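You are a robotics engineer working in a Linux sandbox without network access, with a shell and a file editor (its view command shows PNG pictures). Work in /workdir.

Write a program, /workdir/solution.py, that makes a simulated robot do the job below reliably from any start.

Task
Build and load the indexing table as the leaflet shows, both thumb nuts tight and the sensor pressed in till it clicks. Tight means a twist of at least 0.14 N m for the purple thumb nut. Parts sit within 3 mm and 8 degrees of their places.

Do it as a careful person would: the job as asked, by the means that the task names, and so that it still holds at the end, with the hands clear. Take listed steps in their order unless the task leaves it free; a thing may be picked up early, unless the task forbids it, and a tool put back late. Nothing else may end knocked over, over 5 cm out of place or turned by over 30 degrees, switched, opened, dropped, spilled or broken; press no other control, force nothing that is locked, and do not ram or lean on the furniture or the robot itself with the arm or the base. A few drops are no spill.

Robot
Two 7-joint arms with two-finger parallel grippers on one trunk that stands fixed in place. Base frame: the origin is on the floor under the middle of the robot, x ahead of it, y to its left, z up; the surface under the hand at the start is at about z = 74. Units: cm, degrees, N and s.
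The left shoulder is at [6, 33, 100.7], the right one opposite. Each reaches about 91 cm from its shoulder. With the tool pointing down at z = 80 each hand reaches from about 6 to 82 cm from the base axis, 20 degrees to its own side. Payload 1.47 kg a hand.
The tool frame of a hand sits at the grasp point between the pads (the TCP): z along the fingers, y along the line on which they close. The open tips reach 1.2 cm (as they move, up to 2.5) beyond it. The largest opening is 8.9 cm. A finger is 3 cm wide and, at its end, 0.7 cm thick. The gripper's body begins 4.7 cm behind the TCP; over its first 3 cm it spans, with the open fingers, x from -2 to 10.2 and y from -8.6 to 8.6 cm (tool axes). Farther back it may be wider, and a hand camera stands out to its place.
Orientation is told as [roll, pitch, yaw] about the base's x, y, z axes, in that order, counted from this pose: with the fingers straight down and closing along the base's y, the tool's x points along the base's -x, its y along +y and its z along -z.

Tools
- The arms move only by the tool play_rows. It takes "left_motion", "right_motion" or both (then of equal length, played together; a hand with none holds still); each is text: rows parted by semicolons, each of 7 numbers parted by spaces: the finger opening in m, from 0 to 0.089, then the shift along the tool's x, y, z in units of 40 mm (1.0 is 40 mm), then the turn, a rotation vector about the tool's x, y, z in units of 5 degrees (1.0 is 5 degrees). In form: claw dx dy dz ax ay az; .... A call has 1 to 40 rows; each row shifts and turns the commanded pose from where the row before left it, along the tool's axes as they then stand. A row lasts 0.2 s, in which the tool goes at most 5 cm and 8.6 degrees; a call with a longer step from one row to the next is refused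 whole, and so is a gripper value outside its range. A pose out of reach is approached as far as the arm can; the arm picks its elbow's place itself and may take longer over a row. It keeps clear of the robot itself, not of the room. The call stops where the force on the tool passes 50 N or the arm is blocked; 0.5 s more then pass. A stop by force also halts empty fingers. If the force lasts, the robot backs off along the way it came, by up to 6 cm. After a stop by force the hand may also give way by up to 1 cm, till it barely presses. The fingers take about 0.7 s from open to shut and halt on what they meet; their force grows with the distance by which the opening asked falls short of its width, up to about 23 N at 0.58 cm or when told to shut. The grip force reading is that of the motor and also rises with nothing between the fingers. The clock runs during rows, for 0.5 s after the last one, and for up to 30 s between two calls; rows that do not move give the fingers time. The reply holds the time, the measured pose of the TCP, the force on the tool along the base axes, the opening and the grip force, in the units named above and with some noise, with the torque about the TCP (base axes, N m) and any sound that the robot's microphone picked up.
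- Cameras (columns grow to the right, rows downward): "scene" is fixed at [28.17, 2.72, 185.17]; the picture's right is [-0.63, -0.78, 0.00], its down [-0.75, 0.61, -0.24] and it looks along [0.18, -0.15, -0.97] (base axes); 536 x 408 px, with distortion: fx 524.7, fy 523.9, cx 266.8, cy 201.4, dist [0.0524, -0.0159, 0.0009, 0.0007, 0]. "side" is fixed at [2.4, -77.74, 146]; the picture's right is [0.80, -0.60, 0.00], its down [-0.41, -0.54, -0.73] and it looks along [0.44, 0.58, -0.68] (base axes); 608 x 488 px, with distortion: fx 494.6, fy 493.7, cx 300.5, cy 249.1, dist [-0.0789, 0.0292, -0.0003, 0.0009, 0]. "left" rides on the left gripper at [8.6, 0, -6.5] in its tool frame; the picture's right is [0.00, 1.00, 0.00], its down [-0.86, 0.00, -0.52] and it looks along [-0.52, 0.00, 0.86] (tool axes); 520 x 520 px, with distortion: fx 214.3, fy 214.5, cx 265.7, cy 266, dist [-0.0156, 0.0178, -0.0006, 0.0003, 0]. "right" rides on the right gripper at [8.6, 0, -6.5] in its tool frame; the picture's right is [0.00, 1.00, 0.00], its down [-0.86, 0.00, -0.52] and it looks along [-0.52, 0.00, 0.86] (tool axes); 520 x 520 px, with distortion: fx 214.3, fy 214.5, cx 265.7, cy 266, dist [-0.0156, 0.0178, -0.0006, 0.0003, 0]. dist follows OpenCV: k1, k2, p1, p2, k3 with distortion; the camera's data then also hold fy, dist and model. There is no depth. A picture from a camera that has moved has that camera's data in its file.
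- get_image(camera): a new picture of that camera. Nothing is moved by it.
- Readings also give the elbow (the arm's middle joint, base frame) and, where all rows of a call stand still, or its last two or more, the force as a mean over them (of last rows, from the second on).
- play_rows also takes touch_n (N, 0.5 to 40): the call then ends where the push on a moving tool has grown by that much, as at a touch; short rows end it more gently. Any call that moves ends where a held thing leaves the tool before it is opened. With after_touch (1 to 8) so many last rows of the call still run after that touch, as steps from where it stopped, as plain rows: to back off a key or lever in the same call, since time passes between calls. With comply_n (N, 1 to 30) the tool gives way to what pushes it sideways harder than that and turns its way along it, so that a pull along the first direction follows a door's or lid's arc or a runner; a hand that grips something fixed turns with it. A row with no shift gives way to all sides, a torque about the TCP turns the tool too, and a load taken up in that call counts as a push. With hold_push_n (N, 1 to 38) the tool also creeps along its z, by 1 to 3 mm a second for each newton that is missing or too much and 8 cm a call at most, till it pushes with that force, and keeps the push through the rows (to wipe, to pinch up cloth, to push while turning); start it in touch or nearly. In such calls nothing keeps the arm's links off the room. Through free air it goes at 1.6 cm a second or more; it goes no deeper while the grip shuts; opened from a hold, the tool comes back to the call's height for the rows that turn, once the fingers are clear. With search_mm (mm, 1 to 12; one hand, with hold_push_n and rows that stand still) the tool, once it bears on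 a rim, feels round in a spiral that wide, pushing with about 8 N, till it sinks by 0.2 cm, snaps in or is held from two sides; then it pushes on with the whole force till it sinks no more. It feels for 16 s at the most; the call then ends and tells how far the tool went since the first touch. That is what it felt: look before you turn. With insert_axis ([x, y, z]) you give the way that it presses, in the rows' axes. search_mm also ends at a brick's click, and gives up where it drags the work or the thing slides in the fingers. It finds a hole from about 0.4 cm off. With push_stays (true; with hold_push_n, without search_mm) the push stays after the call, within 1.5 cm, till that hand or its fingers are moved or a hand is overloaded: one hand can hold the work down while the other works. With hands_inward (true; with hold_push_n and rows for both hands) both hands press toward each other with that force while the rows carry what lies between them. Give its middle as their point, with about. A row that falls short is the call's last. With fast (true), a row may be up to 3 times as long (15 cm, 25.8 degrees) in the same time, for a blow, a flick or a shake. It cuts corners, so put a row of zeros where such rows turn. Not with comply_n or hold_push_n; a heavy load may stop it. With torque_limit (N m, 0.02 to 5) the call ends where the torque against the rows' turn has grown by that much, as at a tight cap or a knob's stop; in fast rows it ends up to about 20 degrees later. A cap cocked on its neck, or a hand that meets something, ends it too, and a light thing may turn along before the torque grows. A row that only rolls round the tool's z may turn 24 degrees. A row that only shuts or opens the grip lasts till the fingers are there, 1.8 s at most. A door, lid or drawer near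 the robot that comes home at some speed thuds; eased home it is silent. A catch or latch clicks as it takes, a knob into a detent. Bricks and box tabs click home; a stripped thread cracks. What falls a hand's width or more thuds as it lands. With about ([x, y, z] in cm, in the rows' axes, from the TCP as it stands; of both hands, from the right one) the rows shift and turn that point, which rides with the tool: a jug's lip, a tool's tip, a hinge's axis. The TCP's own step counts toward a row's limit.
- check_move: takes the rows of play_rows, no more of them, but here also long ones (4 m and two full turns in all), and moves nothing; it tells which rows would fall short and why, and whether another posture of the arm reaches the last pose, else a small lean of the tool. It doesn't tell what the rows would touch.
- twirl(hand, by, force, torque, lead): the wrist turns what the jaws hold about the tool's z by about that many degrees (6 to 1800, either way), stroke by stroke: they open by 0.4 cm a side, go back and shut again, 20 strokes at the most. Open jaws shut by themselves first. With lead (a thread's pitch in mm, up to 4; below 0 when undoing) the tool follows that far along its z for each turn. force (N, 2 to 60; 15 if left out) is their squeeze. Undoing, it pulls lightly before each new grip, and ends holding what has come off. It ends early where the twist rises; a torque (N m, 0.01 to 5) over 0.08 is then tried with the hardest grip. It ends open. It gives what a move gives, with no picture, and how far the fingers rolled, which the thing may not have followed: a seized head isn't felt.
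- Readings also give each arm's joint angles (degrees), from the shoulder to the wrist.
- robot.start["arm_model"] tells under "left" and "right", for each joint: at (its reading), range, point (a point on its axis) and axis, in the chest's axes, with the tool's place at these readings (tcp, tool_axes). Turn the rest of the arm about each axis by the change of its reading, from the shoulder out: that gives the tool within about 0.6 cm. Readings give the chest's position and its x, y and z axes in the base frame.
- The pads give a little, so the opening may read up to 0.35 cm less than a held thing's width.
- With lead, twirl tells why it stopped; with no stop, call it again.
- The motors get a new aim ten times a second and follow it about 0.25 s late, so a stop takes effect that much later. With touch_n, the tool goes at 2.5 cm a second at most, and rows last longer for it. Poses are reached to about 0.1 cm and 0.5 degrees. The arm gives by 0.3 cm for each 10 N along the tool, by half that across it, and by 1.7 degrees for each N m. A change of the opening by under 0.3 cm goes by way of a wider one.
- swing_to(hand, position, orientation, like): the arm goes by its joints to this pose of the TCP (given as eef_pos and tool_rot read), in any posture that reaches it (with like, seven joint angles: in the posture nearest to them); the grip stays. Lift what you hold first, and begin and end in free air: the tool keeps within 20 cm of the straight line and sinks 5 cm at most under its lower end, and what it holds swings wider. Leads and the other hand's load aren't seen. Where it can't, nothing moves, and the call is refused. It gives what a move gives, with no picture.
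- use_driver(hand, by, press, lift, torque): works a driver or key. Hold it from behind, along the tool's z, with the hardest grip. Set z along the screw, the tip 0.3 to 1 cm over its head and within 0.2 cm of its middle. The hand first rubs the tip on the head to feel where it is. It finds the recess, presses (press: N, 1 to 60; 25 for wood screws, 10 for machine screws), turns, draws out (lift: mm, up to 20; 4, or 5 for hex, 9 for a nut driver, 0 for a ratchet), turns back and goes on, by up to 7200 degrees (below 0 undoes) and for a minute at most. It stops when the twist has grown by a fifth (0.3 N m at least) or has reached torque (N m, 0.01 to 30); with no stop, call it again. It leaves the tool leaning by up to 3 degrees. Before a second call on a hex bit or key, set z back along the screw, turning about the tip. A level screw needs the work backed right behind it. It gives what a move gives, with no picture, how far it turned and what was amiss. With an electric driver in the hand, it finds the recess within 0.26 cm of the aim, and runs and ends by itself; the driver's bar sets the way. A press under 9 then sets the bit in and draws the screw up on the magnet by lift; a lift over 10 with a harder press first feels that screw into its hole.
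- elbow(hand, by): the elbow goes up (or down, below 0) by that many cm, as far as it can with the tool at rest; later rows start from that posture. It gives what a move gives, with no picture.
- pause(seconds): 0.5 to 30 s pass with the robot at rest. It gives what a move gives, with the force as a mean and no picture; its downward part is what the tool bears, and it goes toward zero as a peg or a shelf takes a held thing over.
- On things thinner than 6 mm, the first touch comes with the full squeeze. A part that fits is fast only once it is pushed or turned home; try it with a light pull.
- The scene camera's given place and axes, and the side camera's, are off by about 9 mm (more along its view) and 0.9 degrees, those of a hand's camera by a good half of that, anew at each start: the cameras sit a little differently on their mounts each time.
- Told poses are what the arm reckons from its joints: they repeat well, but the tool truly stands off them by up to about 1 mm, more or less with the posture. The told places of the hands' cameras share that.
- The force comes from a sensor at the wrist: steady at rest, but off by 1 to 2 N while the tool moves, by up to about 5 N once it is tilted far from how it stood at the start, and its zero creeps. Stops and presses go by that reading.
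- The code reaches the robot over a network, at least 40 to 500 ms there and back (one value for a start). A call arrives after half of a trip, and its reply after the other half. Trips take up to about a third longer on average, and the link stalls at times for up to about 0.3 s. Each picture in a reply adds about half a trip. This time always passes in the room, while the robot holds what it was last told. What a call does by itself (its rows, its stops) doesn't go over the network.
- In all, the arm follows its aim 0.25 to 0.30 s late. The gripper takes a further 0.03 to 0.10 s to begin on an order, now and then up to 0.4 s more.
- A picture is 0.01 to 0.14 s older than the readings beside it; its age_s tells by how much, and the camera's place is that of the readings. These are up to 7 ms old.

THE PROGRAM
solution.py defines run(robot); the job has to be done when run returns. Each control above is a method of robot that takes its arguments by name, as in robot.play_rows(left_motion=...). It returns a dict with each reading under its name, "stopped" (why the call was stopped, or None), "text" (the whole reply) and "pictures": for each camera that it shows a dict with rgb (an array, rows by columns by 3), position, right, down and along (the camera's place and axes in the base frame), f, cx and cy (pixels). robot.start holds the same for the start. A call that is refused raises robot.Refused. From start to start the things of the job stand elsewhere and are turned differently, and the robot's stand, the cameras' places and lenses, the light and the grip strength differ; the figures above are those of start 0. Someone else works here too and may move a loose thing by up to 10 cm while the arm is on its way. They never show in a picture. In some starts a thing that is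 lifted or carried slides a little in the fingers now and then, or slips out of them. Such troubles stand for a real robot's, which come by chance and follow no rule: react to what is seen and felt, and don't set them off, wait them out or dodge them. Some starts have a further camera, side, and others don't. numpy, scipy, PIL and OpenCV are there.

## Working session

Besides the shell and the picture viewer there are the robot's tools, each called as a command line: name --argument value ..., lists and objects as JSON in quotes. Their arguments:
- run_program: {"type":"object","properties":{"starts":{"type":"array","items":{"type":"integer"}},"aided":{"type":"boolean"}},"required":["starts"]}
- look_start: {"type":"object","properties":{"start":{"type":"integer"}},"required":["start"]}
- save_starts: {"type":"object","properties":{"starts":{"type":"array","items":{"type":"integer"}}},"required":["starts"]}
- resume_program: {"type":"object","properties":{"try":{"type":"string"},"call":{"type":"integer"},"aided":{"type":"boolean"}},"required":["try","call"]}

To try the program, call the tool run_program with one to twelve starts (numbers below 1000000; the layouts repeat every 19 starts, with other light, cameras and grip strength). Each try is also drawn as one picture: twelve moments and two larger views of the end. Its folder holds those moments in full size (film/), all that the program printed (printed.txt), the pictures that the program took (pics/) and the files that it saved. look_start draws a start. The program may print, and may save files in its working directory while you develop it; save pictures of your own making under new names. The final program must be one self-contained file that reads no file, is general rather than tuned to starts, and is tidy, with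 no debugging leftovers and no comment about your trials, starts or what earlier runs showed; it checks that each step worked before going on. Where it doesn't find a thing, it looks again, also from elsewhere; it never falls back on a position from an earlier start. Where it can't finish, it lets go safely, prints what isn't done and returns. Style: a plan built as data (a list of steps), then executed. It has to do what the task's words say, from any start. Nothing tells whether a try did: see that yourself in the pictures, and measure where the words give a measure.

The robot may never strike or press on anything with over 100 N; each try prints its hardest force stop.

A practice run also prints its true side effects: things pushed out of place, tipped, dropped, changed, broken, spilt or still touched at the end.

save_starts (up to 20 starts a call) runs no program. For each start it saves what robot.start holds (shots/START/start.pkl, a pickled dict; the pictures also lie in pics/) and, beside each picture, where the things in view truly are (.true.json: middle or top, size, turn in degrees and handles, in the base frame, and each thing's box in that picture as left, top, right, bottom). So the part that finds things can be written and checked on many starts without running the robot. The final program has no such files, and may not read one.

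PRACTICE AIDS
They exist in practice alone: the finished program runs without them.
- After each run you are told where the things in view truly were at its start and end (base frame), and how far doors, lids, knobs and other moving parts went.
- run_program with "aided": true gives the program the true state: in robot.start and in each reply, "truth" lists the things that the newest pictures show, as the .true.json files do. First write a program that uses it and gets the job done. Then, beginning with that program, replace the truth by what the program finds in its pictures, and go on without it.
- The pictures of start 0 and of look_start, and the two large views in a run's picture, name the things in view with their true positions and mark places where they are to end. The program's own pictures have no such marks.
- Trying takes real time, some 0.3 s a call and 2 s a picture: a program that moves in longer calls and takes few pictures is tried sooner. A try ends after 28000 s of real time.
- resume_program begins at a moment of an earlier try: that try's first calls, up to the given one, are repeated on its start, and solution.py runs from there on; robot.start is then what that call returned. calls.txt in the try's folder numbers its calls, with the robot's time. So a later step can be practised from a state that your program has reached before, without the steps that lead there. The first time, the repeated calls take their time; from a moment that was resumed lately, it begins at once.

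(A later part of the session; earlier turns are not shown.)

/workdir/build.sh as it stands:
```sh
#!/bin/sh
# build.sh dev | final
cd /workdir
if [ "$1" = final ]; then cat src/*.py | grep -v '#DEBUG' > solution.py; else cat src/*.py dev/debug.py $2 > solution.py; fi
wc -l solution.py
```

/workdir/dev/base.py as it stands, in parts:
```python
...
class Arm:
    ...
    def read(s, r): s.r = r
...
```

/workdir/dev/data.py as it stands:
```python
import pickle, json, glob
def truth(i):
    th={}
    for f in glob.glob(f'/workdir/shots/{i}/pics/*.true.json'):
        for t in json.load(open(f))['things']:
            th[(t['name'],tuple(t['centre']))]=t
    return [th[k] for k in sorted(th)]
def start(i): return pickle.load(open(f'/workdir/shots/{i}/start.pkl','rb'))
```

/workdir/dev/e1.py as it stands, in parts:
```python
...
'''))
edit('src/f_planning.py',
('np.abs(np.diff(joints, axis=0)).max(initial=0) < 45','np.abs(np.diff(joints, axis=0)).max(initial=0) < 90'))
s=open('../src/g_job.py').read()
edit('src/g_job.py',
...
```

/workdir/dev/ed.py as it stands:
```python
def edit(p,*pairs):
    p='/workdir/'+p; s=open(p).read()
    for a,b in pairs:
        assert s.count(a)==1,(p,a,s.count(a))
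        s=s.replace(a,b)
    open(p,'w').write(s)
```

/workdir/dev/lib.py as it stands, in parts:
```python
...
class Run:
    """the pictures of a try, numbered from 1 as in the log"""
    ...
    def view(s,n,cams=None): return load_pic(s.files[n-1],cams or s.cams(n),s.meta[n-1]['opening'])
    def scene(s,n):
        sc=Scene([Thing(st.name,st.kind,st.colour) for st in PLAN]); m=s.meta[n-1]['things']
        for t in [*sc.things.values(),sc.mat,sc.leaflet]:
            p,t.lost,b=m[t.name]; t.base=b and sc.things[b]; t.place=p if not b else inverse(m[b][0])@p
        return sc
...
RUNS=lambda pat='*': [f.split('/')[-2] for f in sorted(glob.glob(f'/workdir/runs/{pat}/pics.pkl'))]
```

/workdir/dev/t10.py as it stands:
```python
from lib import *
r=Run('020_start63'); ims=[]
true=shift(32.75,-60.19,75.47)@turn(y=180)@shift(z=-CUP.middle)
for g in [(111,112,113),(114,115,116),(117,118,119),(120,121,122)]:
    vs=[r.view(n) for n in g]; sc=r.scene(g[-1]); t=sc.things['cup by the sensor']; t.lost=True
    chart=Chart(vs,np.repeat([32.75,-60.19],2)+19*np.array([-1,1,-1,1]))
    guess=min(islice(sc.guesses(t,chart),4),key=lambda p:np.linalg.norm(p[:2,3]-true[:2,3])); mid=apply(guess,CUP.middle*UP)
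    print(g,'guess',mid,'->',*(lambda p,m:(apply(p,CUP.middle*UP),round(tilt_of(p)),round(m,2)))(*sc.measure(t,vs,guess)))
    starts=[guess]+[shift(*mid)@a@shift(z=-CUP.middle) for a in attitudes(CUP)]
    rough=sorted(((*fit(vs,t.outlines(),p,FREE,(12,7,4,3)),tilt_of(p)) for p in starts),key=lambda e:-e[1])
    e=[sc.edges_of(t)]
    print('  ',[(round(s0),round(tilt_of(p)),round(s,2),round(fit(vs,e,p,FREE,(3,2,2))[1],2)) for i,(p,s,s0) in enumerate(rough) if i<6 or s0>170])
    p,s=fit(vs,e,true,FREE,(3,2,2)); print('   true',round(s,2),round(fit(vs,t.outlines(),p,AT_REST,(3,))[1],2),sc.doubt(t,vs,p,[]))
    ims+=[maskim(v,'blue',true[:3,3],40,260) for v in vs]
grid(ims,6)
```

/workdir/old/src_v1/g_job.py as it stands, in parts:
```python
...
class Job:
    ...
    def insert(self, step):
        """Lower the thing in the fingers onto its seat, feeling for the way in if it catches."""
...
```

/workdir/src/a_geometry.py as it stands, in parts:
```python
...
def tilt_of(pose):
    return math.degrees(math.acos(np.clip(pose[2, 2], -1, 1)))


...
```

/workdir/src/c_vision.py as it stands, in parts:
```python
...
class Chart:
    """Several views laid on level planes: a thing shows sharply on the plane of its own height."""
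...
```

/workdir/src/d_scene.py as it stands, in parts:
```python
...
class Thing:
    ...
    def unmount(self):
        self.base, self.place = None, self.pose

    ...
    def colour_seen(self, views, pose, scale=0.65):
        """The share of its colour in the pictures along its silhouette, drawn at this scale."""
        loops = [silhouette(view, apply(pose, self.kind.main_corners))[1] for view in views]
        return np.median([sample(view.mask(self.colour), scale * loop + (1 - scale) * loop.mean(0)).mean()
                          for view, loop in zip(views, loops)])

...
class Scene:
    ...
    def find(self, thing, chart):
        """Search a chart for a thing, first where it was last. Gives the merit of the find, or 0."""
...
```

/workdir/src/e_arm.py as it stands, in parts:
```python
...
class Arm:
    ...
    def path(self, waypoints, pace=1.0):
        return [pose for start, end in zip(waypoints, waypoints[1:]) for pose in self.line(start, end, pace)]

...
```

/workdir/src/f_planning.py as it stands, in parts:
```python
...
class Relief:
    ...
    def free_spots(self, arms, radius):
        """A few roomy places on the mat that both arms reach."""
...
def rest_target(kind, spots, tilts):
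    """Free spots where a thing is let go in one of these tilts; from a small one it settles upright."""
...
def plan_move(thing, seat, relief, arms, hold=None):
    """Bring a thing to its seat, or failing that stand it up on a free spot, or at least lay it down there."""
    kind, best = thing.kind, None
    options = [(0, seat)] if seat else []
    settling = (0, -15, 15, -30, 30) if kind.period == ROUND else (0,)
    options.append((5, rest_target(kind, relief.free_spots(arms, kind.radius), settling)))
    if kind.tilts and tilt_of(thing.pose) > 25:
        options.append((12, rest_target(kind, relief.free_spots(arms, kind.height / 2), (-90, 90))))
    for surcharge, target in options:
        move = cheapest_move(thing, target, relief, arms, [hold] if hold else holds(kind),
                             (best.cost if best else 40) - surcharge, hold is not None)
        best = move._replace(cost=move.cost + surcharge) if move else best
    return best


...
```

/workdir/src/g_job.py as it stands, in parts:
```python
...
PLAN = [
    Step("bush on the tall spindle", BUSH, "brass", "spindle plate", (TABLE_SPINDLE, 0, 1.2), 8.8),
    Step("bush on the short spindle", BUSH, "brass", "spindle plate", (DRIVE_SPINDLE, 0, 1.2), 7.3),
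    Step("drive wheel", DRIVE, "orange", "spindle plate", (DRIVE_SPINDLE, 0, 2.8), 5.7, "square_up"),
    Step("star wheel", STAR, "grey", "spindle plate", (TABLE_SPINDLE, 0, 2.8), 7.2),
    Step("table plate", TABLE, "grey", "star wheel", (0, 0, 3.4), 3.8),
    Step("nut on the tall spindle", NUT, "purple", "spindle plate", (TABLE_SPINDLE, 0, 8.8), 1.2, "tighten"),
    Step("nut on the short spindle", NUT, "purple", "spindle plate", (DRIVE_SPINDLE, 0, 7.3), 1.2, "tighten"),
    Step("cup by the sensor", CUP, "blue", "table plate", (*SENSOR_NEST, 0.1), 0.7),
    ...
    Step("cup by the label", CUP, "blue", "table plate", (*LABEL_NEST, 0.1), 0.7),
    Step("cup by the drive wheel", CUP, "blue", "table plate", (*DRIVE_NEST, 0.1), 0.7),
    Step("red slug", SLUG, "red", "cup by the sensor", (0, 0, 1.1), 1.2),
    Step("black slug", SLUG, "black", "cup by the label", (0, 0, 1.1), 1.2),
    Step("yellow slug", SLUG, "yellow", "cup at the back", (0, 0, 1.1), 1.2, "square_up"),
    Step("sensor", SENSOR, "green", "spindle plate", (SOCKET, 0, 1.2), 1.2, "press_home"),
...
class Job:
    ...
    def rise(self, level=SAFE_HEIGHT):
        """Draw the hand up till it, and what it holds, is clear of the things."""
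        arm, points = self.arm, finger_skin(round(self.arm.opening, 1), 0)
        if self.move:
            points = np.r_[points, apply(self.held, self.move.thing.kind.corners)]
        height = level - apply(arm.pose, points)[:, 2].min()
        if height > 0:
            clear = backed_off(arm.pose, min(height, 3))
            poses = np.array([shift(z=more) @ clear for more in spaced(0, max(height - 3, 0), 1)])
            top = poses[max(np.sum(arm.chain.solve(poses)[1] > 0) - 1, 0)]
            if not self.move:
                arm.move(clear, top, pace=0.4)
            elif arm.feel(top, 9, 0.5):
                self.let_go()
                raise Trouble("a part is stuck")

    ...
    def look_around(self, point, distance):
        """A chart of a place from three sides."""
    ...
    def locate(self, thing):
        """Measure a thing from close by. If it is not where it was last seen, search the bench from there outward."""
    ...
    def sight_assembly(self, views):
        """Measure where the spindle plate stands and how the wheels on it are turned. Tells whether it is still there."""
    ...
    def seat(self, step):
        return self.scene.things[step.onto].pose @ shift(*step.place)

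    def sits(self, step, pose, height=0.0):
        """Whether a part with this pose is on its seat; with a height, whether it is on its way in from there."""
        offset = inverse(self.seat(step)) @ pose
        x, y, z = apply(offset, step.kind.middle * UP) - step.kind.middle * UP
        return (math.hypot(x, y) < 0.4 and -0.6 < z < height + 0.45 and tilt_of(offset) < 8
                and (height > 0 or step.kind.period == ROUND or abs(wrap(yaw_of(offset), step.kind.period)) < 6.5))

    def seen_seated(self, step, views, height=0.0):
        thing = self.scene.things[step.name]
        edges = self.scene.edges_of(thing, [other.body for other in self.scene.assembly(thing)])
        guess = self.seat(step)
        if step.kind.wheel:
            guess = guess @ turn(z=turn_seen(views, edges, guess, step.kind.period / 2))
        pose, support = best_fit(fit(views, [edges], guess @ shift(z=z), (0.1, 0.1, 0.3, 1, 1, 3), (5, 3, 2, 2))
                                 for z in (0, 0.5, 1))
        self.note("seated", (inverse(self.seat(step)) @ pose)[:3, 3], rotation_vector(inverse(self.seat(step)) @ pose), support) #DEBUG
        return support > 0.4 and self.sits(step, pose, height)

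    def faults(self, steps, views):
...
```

```bash
cd /workdir/dev; export OMP_NUM_THREADS=1 OPENBLAS_NUM_THREADS=1; cat > t12.py <<'E'
from lib import *
S={s.name:s for s in PLAN}; res={}
for name in (RUNS('019*')+RUNS('02*'))[int(sys.argv[1])::2]:
    r=Run(name); n=len(r.meta)
    if name[-2:] in('28','37'): continue
    vs=[r.view(k) for k in (n-2,n-1,n)]
    for step in ['yellow slug','red slug','black slug','nut on the tall spindle','nut on the short spindle','cup by the drive wheel','sensor']:
        j=Job.__new__(Job); j.scene=sc=r.scene(n); j.move=None; j.sight_assembly(vs); t=sc.things[step]; t.unmount(); mid=t.middle
        m=sc.find(t,Chart(vs,np.repeat(mid[:2],2)+3*np.array([-1,1,-1,1])))
        res.setdefault(step,[]).append(f"{'ok' if m and j.sits(S[step],t.pose) else 'BAD'} {m:.2f} {tilt_of(t.pose):.0f}° {np.linalg.norm(t.middle-mid):.2f}")
for k,v in res.items(): print(k,' | '.join(v))
E
(timeout 560 python t12.py 0 >/tmp/o0 2>&1 & timeout 560 python t12.py 1 >/tmp/o1 2>&1; wait); cat /tmp/o0 /tmp/o1; python t10.py | grep guess
```

```text
yellow slug ok 0.66 6° 0.12 | ok 0.69 7° 0.08 | ok 0.68 1° 0.04 | ok 0.65 3° 0.04 | ok 0.61 6° 0.16 | ok 0.69 3° 0.02 | ok 0.68 3° 0.10 | ok 0.62 2° 0.19 | ok 0.66 2° 0.07
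red slug ok 0.77 2° 0.07 | ok 0.75 1° 0.09 | ok 0.68 3° 0.07 | ok 0.66 4° 0.07 | ok 0.73 1° 0.08 | ok 0.69 1° 0.11 | ok 0.68 2° 0.04 | ok 0.64 2° 0.12 | ok 0.67 6° 0.08
black slug ok 0.51 2° 0.14 | ok 0.55 0° 0.14 | ok 0.49 2° 0.12 | ok 0.46 3° 0.10 | BAD 0.00 0° 0.00 | ok 0.51 2° 0.05 | BAD 0.00 0° 0.00 | ok 0.45 2° 0.16 | BAD 0.00 0° 0.00
nut on the tall spindle ok 0.84 2° 0.13 | ok 0.88 1° 0.17 | ok 0.86 0° 0.14 | ok 0.82 1° 0.11 | ok 0.80 1° 0.05 | ok 0.89 0° 0.13 | ok 0.81 3° 0.16 | ok 0.82 1° 0.18 | ok 0.83 1° 0.13
nut on the short spindle ok 0.77 3° 0.08 | ok 0.79 1° 0.11 | ok 0.77 1° 0.12 | ok 0.74 1° 0.12 | ok 0.75 0° 0.06 | ok 0.73 1° 0.08 | ok 0.79 5° 0.09 | ok 0.73 2° 0.17 | ok 0.83 0° 0.09
cup by the drive wheel ok 0.76 1° 0.04 | ok 0.79 1° 0.04 | ok 0.84 1° 0.07 | ok 0.79 0° 0.05 | BAD 0.63 17° 0.20 | ok 0.77 0° 0.08 | ok 0.78 1° 0.06 | ok 0.77 1° 0.08 | ok 0.75 1° 0.07
sensor ok 0.61 0° 0.01 | ok 0.65 0° 0.03 | ok 0.66 0° 0.06 | ok 0.59 0° 0.08 | ok 0.61 0° 0.05 | ok 0.62 0° 0.03 | ok 0.64 0° 0.05 | ok 0.64 0° 0.03 | ok 0.71 0° 0.04
yellow slug ok 0.69 6° 0.19 | ok 0.66 2° 0.14 | ok 0.64 5° 0.08 | ok 0.62 6° 0.19 | ok 0.62 5° 0.05 | ok 0.64 2° 0.07 | BAD 0.57 20° 0.16
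red slug ok 0.69 2° 0.11 | ok 0.72 3° 0.09 | ok 0.68 2° 0.07 | ok 0.71 1° 0.06 | ok 0.67 6° 0.11 | BAD 0.66 8° 0.08 | ok 0.73 1° 0.06
black slug ok 0.46 2° 0.17 | ok 0.43 2° 0.20 | ok 0.45 3° 0.17 | ok 0.46 0° 0.07 | ok 0.47 4° 0.06 | BAD 0.00 0° 0.00 | BAD 0.00 0° 0.00
nut on the tall spindle ok 0.86 1° 0.15 | ok 0.82 2° 0.16 | ok 0.75 0° 0.13 | ok 0.82 2° 0.15 | ok 0.83 1° 0.13 | ok 0.77 2° 0.15 | ok 0.82 2° 0.14
nut on the short spindle ok 0.77 3° 0.13 | ok 0.83 2° 0.15 | ok 0.81 1° 0.08 | ok 0.77 4° 0.15 | ok 0.81 0° 0.10 | ok 0.79 1° 0.12 | ok 0.80 1° 0.10
cup by the drive wheel ok 0.77 1° 0.09 | ok 0.79 0° 0.07 | BAD 0.73 9° 0.09 | BAD 0.66 16° 0.12 | ok 0.70 1° 0.04 | ok 0.67 1° 0.11 | ok 0.77 1° 0.03
sensor ok 0.62 0° 0.07 | ok 0.72 0° 0.03 | ok 0.59 0° 0.04 | ok 0.58 0° 0.03 | ok 0.66 0° 0.03 | ok 0.67 0° 0.05 | ok 0.65 0° 0.06
(111, 112, 113) guess [ 32.65 -60.29  75.  ] -> [ 32.71 -60.24  75.41] 177 0.71
(114, 115, 116) guess [ 32.65 -60.29  75.  ] -> [ 32.73 -60.24  75.44] 178 0.71
(117, 118, 119) guess [ 32.65 -60.29  75.  ] -> [ 32.75 -60.19  75.47] 179 0.72
(120, 121, 122) guess [ 32.65 -60.29  75.  ] -> [ 32.71 -60.21  75.45] 178 0.71
```

```bash
cd /workdir/dev; export OMP_NUM_THREADS=1 OPENBLAS_NUM_THREADS=1; cat > t13.py <<'E'
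from lib import *
S={s.name:s for s in PLAN}; res={}
for name in (RUNS('019*')+RUNS('02*')):
    r=Run(name); n=len(r.meta)
    if name[-2:] in('28','37'): continue
    def test(key,st,ns):
        vs=[r.view(k) for k in ns]; j=Job.__new__(Job); j.scene=sc=r.scene(ns[-1]); j.move=None; notes=[]; j.note=lambda *a: notes.append(a)
        j.sight_assembly(vs); ok=j.seen_seated(st,vs)
        res.setdefault(key,[]).append((ok,notes[-1][-1],sc.things[st.name].colour_seen(vs,j.seat(st))))
    last=(n-2,n-1,n)
    for c in ('black slug','yellow slug'): test('absent '+c,S[c]._replace(onto='cup by the drive wheel'),last)
    for st in PLAN[5:7]+PLAN[10:]+[PLAN[2]]: test('there '+st.name,st,last)
    done=[(i+1,m['step']) for i,m in enumerate(r.meta) if m['tag']=='attempt']
    for (k,a),(_,b) in zip(done,done[1:]+[(0,None)]):
        test('there1 '+a,S[a],[k])
        if b and b!=a: test('absent1 '+b,S[b],[k])
for k,v in sorted(res.items()):
    v=np.array(v,float); print(f"{k:36s} yes {int(v[:,0].sum())}/{len(v)} support {v[:,1].min():.2f}-{v[:,1].max():.2f} colour {v[:,2].min():.2f}-{v[:,2].max():.2f}")
E
timeout 560 python t13.py
```

```text
(no output)
```

```bash
cd /workdir/dev; export OMP_NUM_THREADS=1 OPENBLAS_NUM_THREADS=1; sed -i "s/for name in (RUNS('019\*')+RUNS('02\*')):/for name in RUNS('02*')[int(sys.argv[1]):8:2]:/" t13.py; (timeout 560 python t13.py 0 >/tmp/o0 2>&1 & timeout 560 python t13.py 1 >/tmp/o1 2>&1; wait); paste /tmp/o0 <(cut -c37- /tmp/o1)
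```

```text
absent black slug                    yes 0/4 support 0.36-0.51 colour 0.00-0.02	 yes 1/4 support 0.36-0.44 colour 0.00-0.00
absent yellow slug                   yes 0/4 support 0.36-0.51 colour 0.00-0.00	 yes 1/4 support 0.36-0.44 colour 0.00-0.00
absent1 black slug                   yes 1/4 support 0.35-0.56 colour 0.00-0.53	 yes 2/4 support 0.29-0.47 colour 0.00-0.40
absent1 bush on the short spindle    yes 0/4 support 0.17-0.22 colour 0.00-0.00	 yes 0/4 support 0.00-0.24 colour 0.00-0.00
absent1 cup at the back              yes 0/4 support 0.12-0.24 colour 0.00-0.00	 yes 0/4 support 0.16-0.29 colour 0.00-0.00
absent1 cup by the drive wheel       yes 0/4 support 0.13-0.17 colour 0.00-0.00	 yes 0/4 support 0.11-0.17 colour 0.00-0.00
absent1 cup by the label             yes 0/4 support 0.35-0.38 colour 0.00-0.00	 yes 0/4 support 0.14-0.42 colour 0.00-0.01
absent1 cup by the sensor            yes 0/4 support 0.00-0.19 colour 0.00-0.06	 yes 1/4 support 0.11-0.55 colour 0.00-0.06
absent1 drive wheel                  yes 0/4 support 0.08-0.15 colour 0.00-0.00	 yes 0/4 support 0.08-0.16 colour 0.00-0.00
absent1 nut on the short spindle     yes 1/4 support 0.20-0.43 colour 0.00-0.00	 yes 0/4 support 0.00-0.32 colour 0.00-0.00
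absent1 nut on the tall spindle      yes 0/4 support 0.18-0.34 colour 0.00-0.00	 yes 0/4 support 0.22-0.28 colour 0.00-0.00
absent1 red slug                     yes 1/4 support 0.24-0.93 colour 0.00-0.00	 yes 1/4 support 0.29-0.97 colour 0.00-0.00
absent1 sensor                       yes 0/4 support 0.05-0.15 colour 0.00-0.00	 yes 0/4 support 0.10-0.26 colour 0.00-0.00
absent1 star wheel                   yes 0/4 support 0.18-0.25 colour 0.51-0.96	 yes 0/4 support 0.21-0.24 colour 0.53-0.99
absent1 table plate                  yes 0/4 support 0.17-0.23 colour 0.64-0.79	 yes 0/4 support 0.16-0.21 colour 0.60-0.79
absent1 yellow slug                  yes 3/4 support 0.34-0.74 colour 0.00-0.00	 yes 0/4 support 0.40-0.75 colour 0.00-0.00
there black slug                     yes 4/4 support 0.57-0.63 colour 0.59-0.67	 yes 4/4 support 0.56-0.64 colour 0.60-0.73
there cup by the drive wheel         yes 4/4 support 0.63-0.72 colour 0.89-1.00	 yes 4/4 support 0.69-0.75 colour 1.00-1.00
there drive wheel                    yes 4/4 support 0.70-0.78 colour 0.42-0.73	 yes 4/4 support 0.74-0.76 colour 0.51-0.73
there nut on the short spindle       yes 4/4 support 0.79-0.83 colour 0.99-1.00	 yes 4/4 support 0.78-0.82 colour 0.98-1.00
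there nut on the tall spindle        yes 4/4 support 0.79-0.86 colour 1.00-1.00	 yes 4/4 support 0.81-0.86 colour 1.00-1.00
there red slug                       yes 4/4 support 0.71-0.76 colour 0.78-0.99	 yes 4/4 support 0.74-0.80 colour 0.91-1.00
there sensor                         yes 4/4 support 0.63-0.74 colour 0.82-0.95	 yes 4/4 support 0.70-0.73 colour 0.76-0.86
there yellow slug                    yes 4/4 support 0.76-0.82 colour 0.82-0.94	 yes 4/4 support 0.76-0.83 colour 0.79-0.95
there1 black slug                    yes 4/4 support 0.64-0.71 colour 0.66-0.97	 yes 4/4 support 0.64-0.76 colour 0.63-0.93
there1 bush on the short spindle     yes 4/4 support 0.78-0.90 colour 0.66-0.78	 yes 4/4 support 0.82-0.94 colour 0.71-0.77
there1 bush on the tall spindle      yes 3/4 support 0.74-0.91 colour 0.66-0.81	 yes 4/4 support 0.69-0.89 colour 0.63-0.77
there1 cup at the back               yes 4/4 support 0.64-0.66 colour 0.99-1.00	 yes 4/4 support 0.69-0.75 colour 1.00-1.00
there1 cup by the drive wheel        yes 4/4 support 0.67-0.69 colour 0.85-1.00	 yes 4/4 support 0.63-0.74 colour 0.91-1.00
there1 cup by the label              yes 4/4 support 0.73-0.79 colour 0.78-0.91	 yes 4/4 support 0.66-0.75 colour 0.87-0.99
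there1 cup by the sensor             yes 4/4 support 0.56-0.79 colour 1.00-1.00	 yes 4/4 support 0.65-0.81 colour 0.83-1.00
there1 drive wheel                   yes 4/4 support 0.71-0.83 colour 0.95-1.00	 yes 4/4 support 0.72-0.81 colour 0.95-0.98
there1 nut on the short spindle      yes 4/4 support 0.70-0.87 colour 1.00-1.00	 yes 4/4 support 0.74-0.85 colour 1.00-1.00
there1 nut on the tall spindle       yes 4/4 support 0.71-0.78 colour 1.00-1.00	 yes 4/4 support 0.75-0.78 colour 1.00-1.00
there1 red slug                      yes 4/4 support 0.77-0.86 colour 1.00-1.00	 yes 4/4 support 0.68-0.76 colour 0.99-1.00
there1 sensor                        yes 4/4 support 0.72-0.83 colour 0.75-1.00	 yes 4/4 support 0.72-0.83 colour 0.77-1.00
there1 star wheel                    yes 4/4 support 0.80-0.85 colour 0.85-0.95	 yes 4/4 support 0.75-0.85 colour 0.85-0.98
there1 table plate                   yes 4/4 support 0.77-0.84 colour 0.84-0.91	 yes 4/4 support 0.74-0.83 colour 0.82-0.88
there1 yellow slug                   yes 4/4 support 0.64-0.84 colour 0.99-1.00	 yes 4/4 support 0.69-0.91 colour 0.82-1.00
```

```bash
cd /workdir && python - <<'E'
import sys; sys.path.insert(0,'dev')
from ed import edit
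edit('src/g_job.py',('''        return support > 0.4 and self.sits(step, pose, height)
''','''        return support > 0.4 and thing.colour_seen(views, pose) > 0.25 and self.sits(step, pose, height)

    def still_seated(self, step):
        """Whether a part that was left on its seat shows there from close by."""
        thing = self.scene.things[step.name]
        return not thing.lost and self.sits(step, thing.pose) and self.seen_seated(step, self.look_around(thing.middle, 22).views)
'''),('''        if not self.move:
            self.locate(thing)
            if self.sits''','''        if not self.move:
            if not self.still_seated(step):
                self.locate(thing)
            if self.sits'''))
E
cat dev/p1.py; cat dev/slips.py; cd dev; python slips.py '020*'
```

```text
# planning stress test: things lying anywhere
from lib import *
import data
class R: pass
Arm.pose=property(lambda s:getattr(s,'_p',np.eye(4)))
rng=np.random.default_rng(int(sys.argv[1])); names=[n for n in RUNS('01[89]*') if n[-2:] not in('27','28','34')]; T0=time.time(); count=0; moves=[]
while time.time()-T0<float(sys.argv[2]):
    name=rng.choice(names); r=Run(name); step=PLAN[rng.choice([0,1,5,6,7,10,11,13,14,14,14])]
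    n=[i for i,m in enumerate(r.meta) if m['step']==step.name and m['tag']=='take'][0]+1
    rb=R(); rb.start=data.start(int(name[-2:])%19); job=Job(rb); job.scene=sc=r.scene(n); th=sc.things[step.name]; k=th.kind
    rel=Relief(sc.obstacles(th)); a,b=th.middle,job.seat(step)[:3,3]
    for _ in range(200):
        c=a+rng.random()*(b-a)+rng.normal(0,6,3); att=turn(z=rng.uniform(0,360))@turn(y=rng.choice([90,90,180] if 180 in k.tilts else [90]))@turn(z=rng.choice([0,90,180,270]))@shift(z=-k.middle)
        pts=apply(shift(c[0],c[1],0)@att,np.concatenate([p.skin[::7] for p in k.prisms])); h=rel.grown(0.15)[rel.cells(pts)]
        if np.ptp(h)<.1 and h.max()<77 and apply(inverse(sc.mat.pose),c)[0]>-15: break
    th.place=shift(c[0],c[1],h.max()-pts[:,2].min())@att; start=th.pose; log=[]; bad=None
    for arm in job.arms: arm._p=arm.ready
    for it in range(5):
        m=plan_move(th,seat_target(k,job.seat(step),step.entry),rel,sorted(job.arms,key=lambda a:a is not job.arm))
        if not m: bad='NO MOVE'; break
        job.arm=arm=m.arm; log.append(f"{arm.name[0]}{m.cost:.0f}/{180-tilt_of(m.pick.tool):.0f}>{180-tilt_of(m.place.tool):.0f}")
        load=apply(inverse(m.grasp),k.corners); fs=finger_skin(round(m.width+1.8,1),0)
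        try:
            for leg,e,skin in (('view',viewpoint(arm,th.middle,rel,[],[],19,arm.lean_and_heading(arm.pose)[1],0),fs),('pick',m.pick.tool,fs),('place',m.place.tool,np.r_[fs,load]),('back',None,fs)):
                if e is None: route(arm,arm.ready,rel,skin)
                else: route(arm,e if leg=='view' else backed_off(e,4),rel,skin); arm._p=e
        except Trouble as e: bad=f'{leg}: {e}'; break
        if m.final: break
        th.place=m.place.tool@inverse(m.grasp)
        if tilt_of(th.pose)<40: th.place=levelled(th.pose,k)
    else: bad='ENDLESS'
    count+=1; moves.append(it+1)
    if bad:
        mid=apply(start,k.middle*UP); o=min(sc.known(th),key=lambda o:np.linalg.norm(o.middle-mid))
        print(name[-2:],step.name,mid,'tilt',round(tilt_of(start)),'on plate',apply(inverse(sc.plate.pose),mid)[:2],'leaflet',apply(inverse(sc.leaflet.pose),mid)[1:],o.name,round(np.linalg.norm(o.middle-mid),1),log,bad,flush=True)
print(count,np.bincount(moves))
import glob,re,sys
for f in sorted(glob.glob(f'/workdir/runs/{sys.argv[1]}/log.txt')):
    L=open(f).read().splitlines(); step=None; last=None
    for i,l in enumerate(L):
        m=re.search(r'===== (.*) \d+$',l)
        if m: step=m[1]
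        if step and f'find {step} ' in l: last=l
        if 'TROUBLE' in l and ('slipped' in l or 'swung' in l):
            nxt=next((x for x in L[i:] if f'find {step} ' in x and 'NO' not in x),'')
            g=[x for x in L[:i] if 'gripped' in x][-1]; t=lambda x:int(x[1:].split()[0])
            cut=lambda x:' '.join(x.split('] [')[-1].split()[:-2])
            print(f[14:25],step,'|',l.split('TROUBLE')[1][:22],'after',t(l)-t(g),'s |',cut(last),'->',cut(nxt),'|',L[i-1].split('] ',1)[1][:24])
020_start58 drive wheel |  a part slipped out of after 8 s | 50.54 14.94 75.5 ] 0.0 -> 50.84 14.77 75.5 ] 0.0 | gripped 2.81 [ 0.01 -0.0
020_start58 red slug |  a part slipped out of after 4 s | 47.59 -28.13 76.4 ] 0.0 -> 47.67 -28.13 76.4 ] 0.0 | gripped 2.97 [ 0.02 -0.0
020_start59 table plate |  a part slipped out of after 5 s | 56.29 -52.78 75.6 ] 0.0 -> 56.11 -52.83 75.6 ] 0.0 | gripped 3.2 [-0.   -0.09
020_start59 black slug |  a part slipped out of after 10 s | 40.3 -58.87 75.2 ] 0.0 -> 41.35 -44.21 76.4 ] 0.0 | gripped 2.95 [-0.07 -0.0
020_start59 sensor |  a part slipped out of after 2 s | 57.06 -40.59 83. ] 0.0 -> 57.1 -40.54 83. ] 0.0 | gripped 3.01 [-0.06  0.0
020_start60 cup by the drive wheel |  a part has swung in t after 19 s | 45.27 -21.37 76.1 ] 0.0 -> 47.88 -41.31 76.1 ] 0.0 |  swung [-0.02  0.96  0.4
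020_start63 drive wheel |  a part slipped out of after 3 s | 66.45 12.59 74.3 ] 0.0 -> 66.23 13.57 74.3 ] 0.0 | gripped 2.81 [0.07 0.03 
020_start63 cup by the sensor |  a part slipped out of after 6 s | 33.93 -55.72 76.1 ] 0.0 -> 32.75 -60.26 74.9 ] 0.0 | gripped 3.67 [ 0.07 -0.0
020_start63 red slug |  a part slipped out of after 10 s | 29.44 -47.94 76.4 ] 0.0 -> 32.03 -40.54 76.4 ] 0.0 | gripped 2.97 [-0.05  0. 
020_start75 sensor |  a part has swung in t after 14 s | 32.82 -37.34 83. ] 0.0 -> 38.3 13.84 83. ] 0.0 |  swung [ 3.23 -0.53  0.3
020_start75 sensor |  a part has swung in t after 28 s | 32.82 -37.34 83. ] 0.0 -> 38.3 13.84 83. ] 0.0 |  swung [-1.47  0.79  0.3
020_start75 sensor |  a part has swung in t after 51 s | 32.82 -37.34 83. ] 0.0 -> 38.3 13.84 83. ] 0.0 |  swung [ 1.46 -0.05  0.5
```

```bash
cd /workdir/dev; export OMP_NUM_THREADS=1 OPENBLAS_NUM_THREADS=1; (timeout 560 python p1.py 1 400 >/tmp/o0 2>&1 & timeout 560 python p1.py 2 400 >/tmp/o1 2>&1; wait); cat /tmp/o0 /tmp/o1 | cut -c1-200
```

```text
48 sensor [ 77.22 -30.27  75.47] tilt 90 on plate [23.03 24.34] leaflet [-26.6  -5.8] bush on the short spindle 29.7 [] NO MOVE
21 sensor [ 60.59 -35.49  75.47] tilt 90 on plate [19.35 13.19] leaflet [-25.12   6.28] bush on the short spindle 18.8 [] NO MOVE
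23 nut on the tall spindle [51.13  3.02 76.94] tilt 180 on plate [-9.45  3.92] leaflet [ 2.5  16.59] bush on the tall spindle 8.1 [] NO MOVE
43 cup by the sensor [ 46.35 -11.73  78.25] tilt 90 on plate [-11.3    4.11] leaflet [-21.27  15.98] sensor 8.4 [] NO MOVE
21 nut on the short spindle [ 52.77 -27.4   76.94] tilt 180 on plate [11.22  5.46] leaflet [-16.91  13.76] cup by the drive wheel 6.4 [] NO MOVE
44 bush on the tall spindle [ 44.4  -13.01  77.5 ] tilt 90 on plate [-3.11  1.94] leaflet [ 0.19 18.38] spindle plate 4.0 [] NO MOVE
33 nut on the short spindle [ 58.7  -15.41  77.65] tilt 90 on plate [2.18 6.4 ] leaflet [-8.41 11.97] spindle plate 7.0 [] NO MOVE
58 [ 0 12 32 14]
33 yellow slug [ 47.19 -23.7   77.88] tilt 90 on plate [10.31 -5.21] leaflet [-16.1   22.61] drive wheel 6.7 [] NO MOVE
52 nut on the tall spindle [ 58.06 -22.4   76.94] tilt 180 on plate [9.23 5.86] leaflet [-15.34  12.32] bush on the short spindle 6.7 [] NO MOVE
32 cup by the sensor [ 30.96 -46.56  75.4 ] tilt 180 on plate [ 44.77 -15.77] leaflet [-28.29  40.07] cup at the back 5.7 [] NO MOVE
55 nut on the short spindle [40.88 -8.73 76.94] tilt 180 on plate [10.12 -6.05] leaflet [-5.53 25.72] bush on the short spindle 7.3 [] NO MOVE
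52 nut on the tall spindle [ 46.31 -23.44  77.65] tilt 90 on plate [10.08 -5.91] leaflet [-15.8   23.06] bush on the short spindle 7.1 [] NO MOVE
21 nut on the tall spindle [42.65 -7.2  76.94] tilt 180 on plate [-8.98 -4.61] leaflet [ 3.45 22.4 ] yellow slug 7.7 [] NO MOVE
37 nut on the short spindle [52.76  0.55 77.65] tilt 90 on plate [5.67 6.2 ] leaflet [ 8.19 20.63] bush on the short spindle 6.2 [] NO MOVE
60 [ 0 13 28 19]
```

```bash
cd /workdir && python - <<'E'
import sys; sys.path.insert(0,'dev')
from ed import edit
edit('src/f_planning.py',('''    if kind.tilts and tilt_of(thing.pose) > 25:
        options.append((12, rest_target(kind, relief.free_spots(arms, kind.height / 2), (-90, 90))))
''','''    for surcharge, least_tilt, tilts in (12, 25, (-90, 90)), (28, 110, (180,)):
        if kind.tilts and tilt_of(thing.pose) > least_tilt:
            options.append((surcharge, rest_target(kind, relief.free_spots(arms, kind.height / 2), tilts)))
'''))
E
./build.sh final; python - <<'E'
import ast,re,collections
src=open('/workdir/solution.py').read(); t=ast.parse(src)
words=collections.Counter(re.findall(r'[A-Za-z_]\w*',src))
names=set()
for n in ast.walk(t):
    if isinstance(n,(ast.FunctionDef,ast.ClassDef)): names.add(n.name)
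    if isinstance(n,ast.Name) and isinstance(n.ctx,ast.Store): names.add(n.id)
    if isinstance(n,ast.Attribute) and isinstance(n.ctx,ast.Store): names.add(n.attr)
    if isinstance(n,ast.alias): names.add(n.asname or n.name)
    if isinstance(n,ast.arg): names.add(n.arg)
print('once:',[n for n in names if words[n]<2])
for f in ast.walk(t):
    if isinstance(f,ast.FunctionDef):
        st={n.id for n in ast.walk(f) if isinstance(n,ast.Name) and isinstance(n.ctx,ast.Store)}|{a.arg for a in f.args.args}
        ld={n.id for n in ast.walk(f) if isinstance(n,ast.Name) and isinstance(n.ctx,ast.Load)}
        if st-ld-{'_'}: print(f.name,st-ld)
for i,l in enumerate(src.splitlines(),1):
    if len(l)>120: print(i,len(l),l.strip()[:60])
print(re.findall(r'.*(?:open\(|pickle|DEBUG|note\(|start \d|trial).*',src))
E
```

```text
1772 solution.py
once: ['run']
edges_of {'self'}
carry_out {'_', 'thing'}
265 122 NUT = Kind([ring(1.25, 0.42, 1.5), ring(0.8, 0, 0.42, edges=
307 125 "black": [(0, 360, 0, 0.21, 0, 70), (0, 360, 0, 0.21, 70, 11
410 121 self.grid = np.stack(np.meshgrid(np.arange(*bounds[:2], cell
483 127 found = [(place, *prism.edge_samples(apply(inverse(place), v
534 127 step = np.linalg.solve(rows.T * weight @ rows + np.diag(stif
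699 130 return by_edges([(each.kind.prisms, inverse(thing.pose) @ ea
733 126 return any(np.linalg.norm((other.middle - point)[:2]) < min(
734 135 if COLOURS[other.colour][0] == COLOURS[thing.colour][0] and 
755 121 outlines, edges = thing.outlines(), [self.edges_from(thing, 
780 123 """What speaks against a pose: sunk, floating, far off, insi
783 130 excess = [BENCH - 0.3 - foot, foot - MAT_TOP - (11 if near e
799 125 off_the_mat = self.mat.pose[:3, :3] @ unit(place - np.clip(p
844 125 poses, _ = calibrate(views, [self.edges_of(thing) for thing 
910 128 room = np.min([room, (joints[:, 3] - 25) / 2, 120 - np.abs(j
997 122 rows = max(np.linalg.norm(way) / ROW_SHIFT, (abs(heading1 - 
1019 127 return bool(self.play([shift(*step) @ start for step in [*sp
1152 122 costs[worth] += self.arm_costs(arm, np.r_[tools[worth], back
1267 123 choices = lattice(np.arange(-180, 180, 30), np.unique([lean,
1277 124 room = np.min([relief.body_room(tools) - 1, relief.headroom(
1281 128 return tools[min(np.argsort(costs)[:20], key=lambda index: c
1413 126 self.travel(viewpoint(arm, point, relief, around, earlier, d
1452 124 pose, support = best_fit(fit([view], edges, each, (0.02, 0.0
1465 122 """Measure where the spindle plate stands and how the wheels
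1499 130 return not thing.lost and self.sits(step, thing.pose) and se
1732 127 faulty = self.faults([step for step in PLAN if step.kind is 
[]
```

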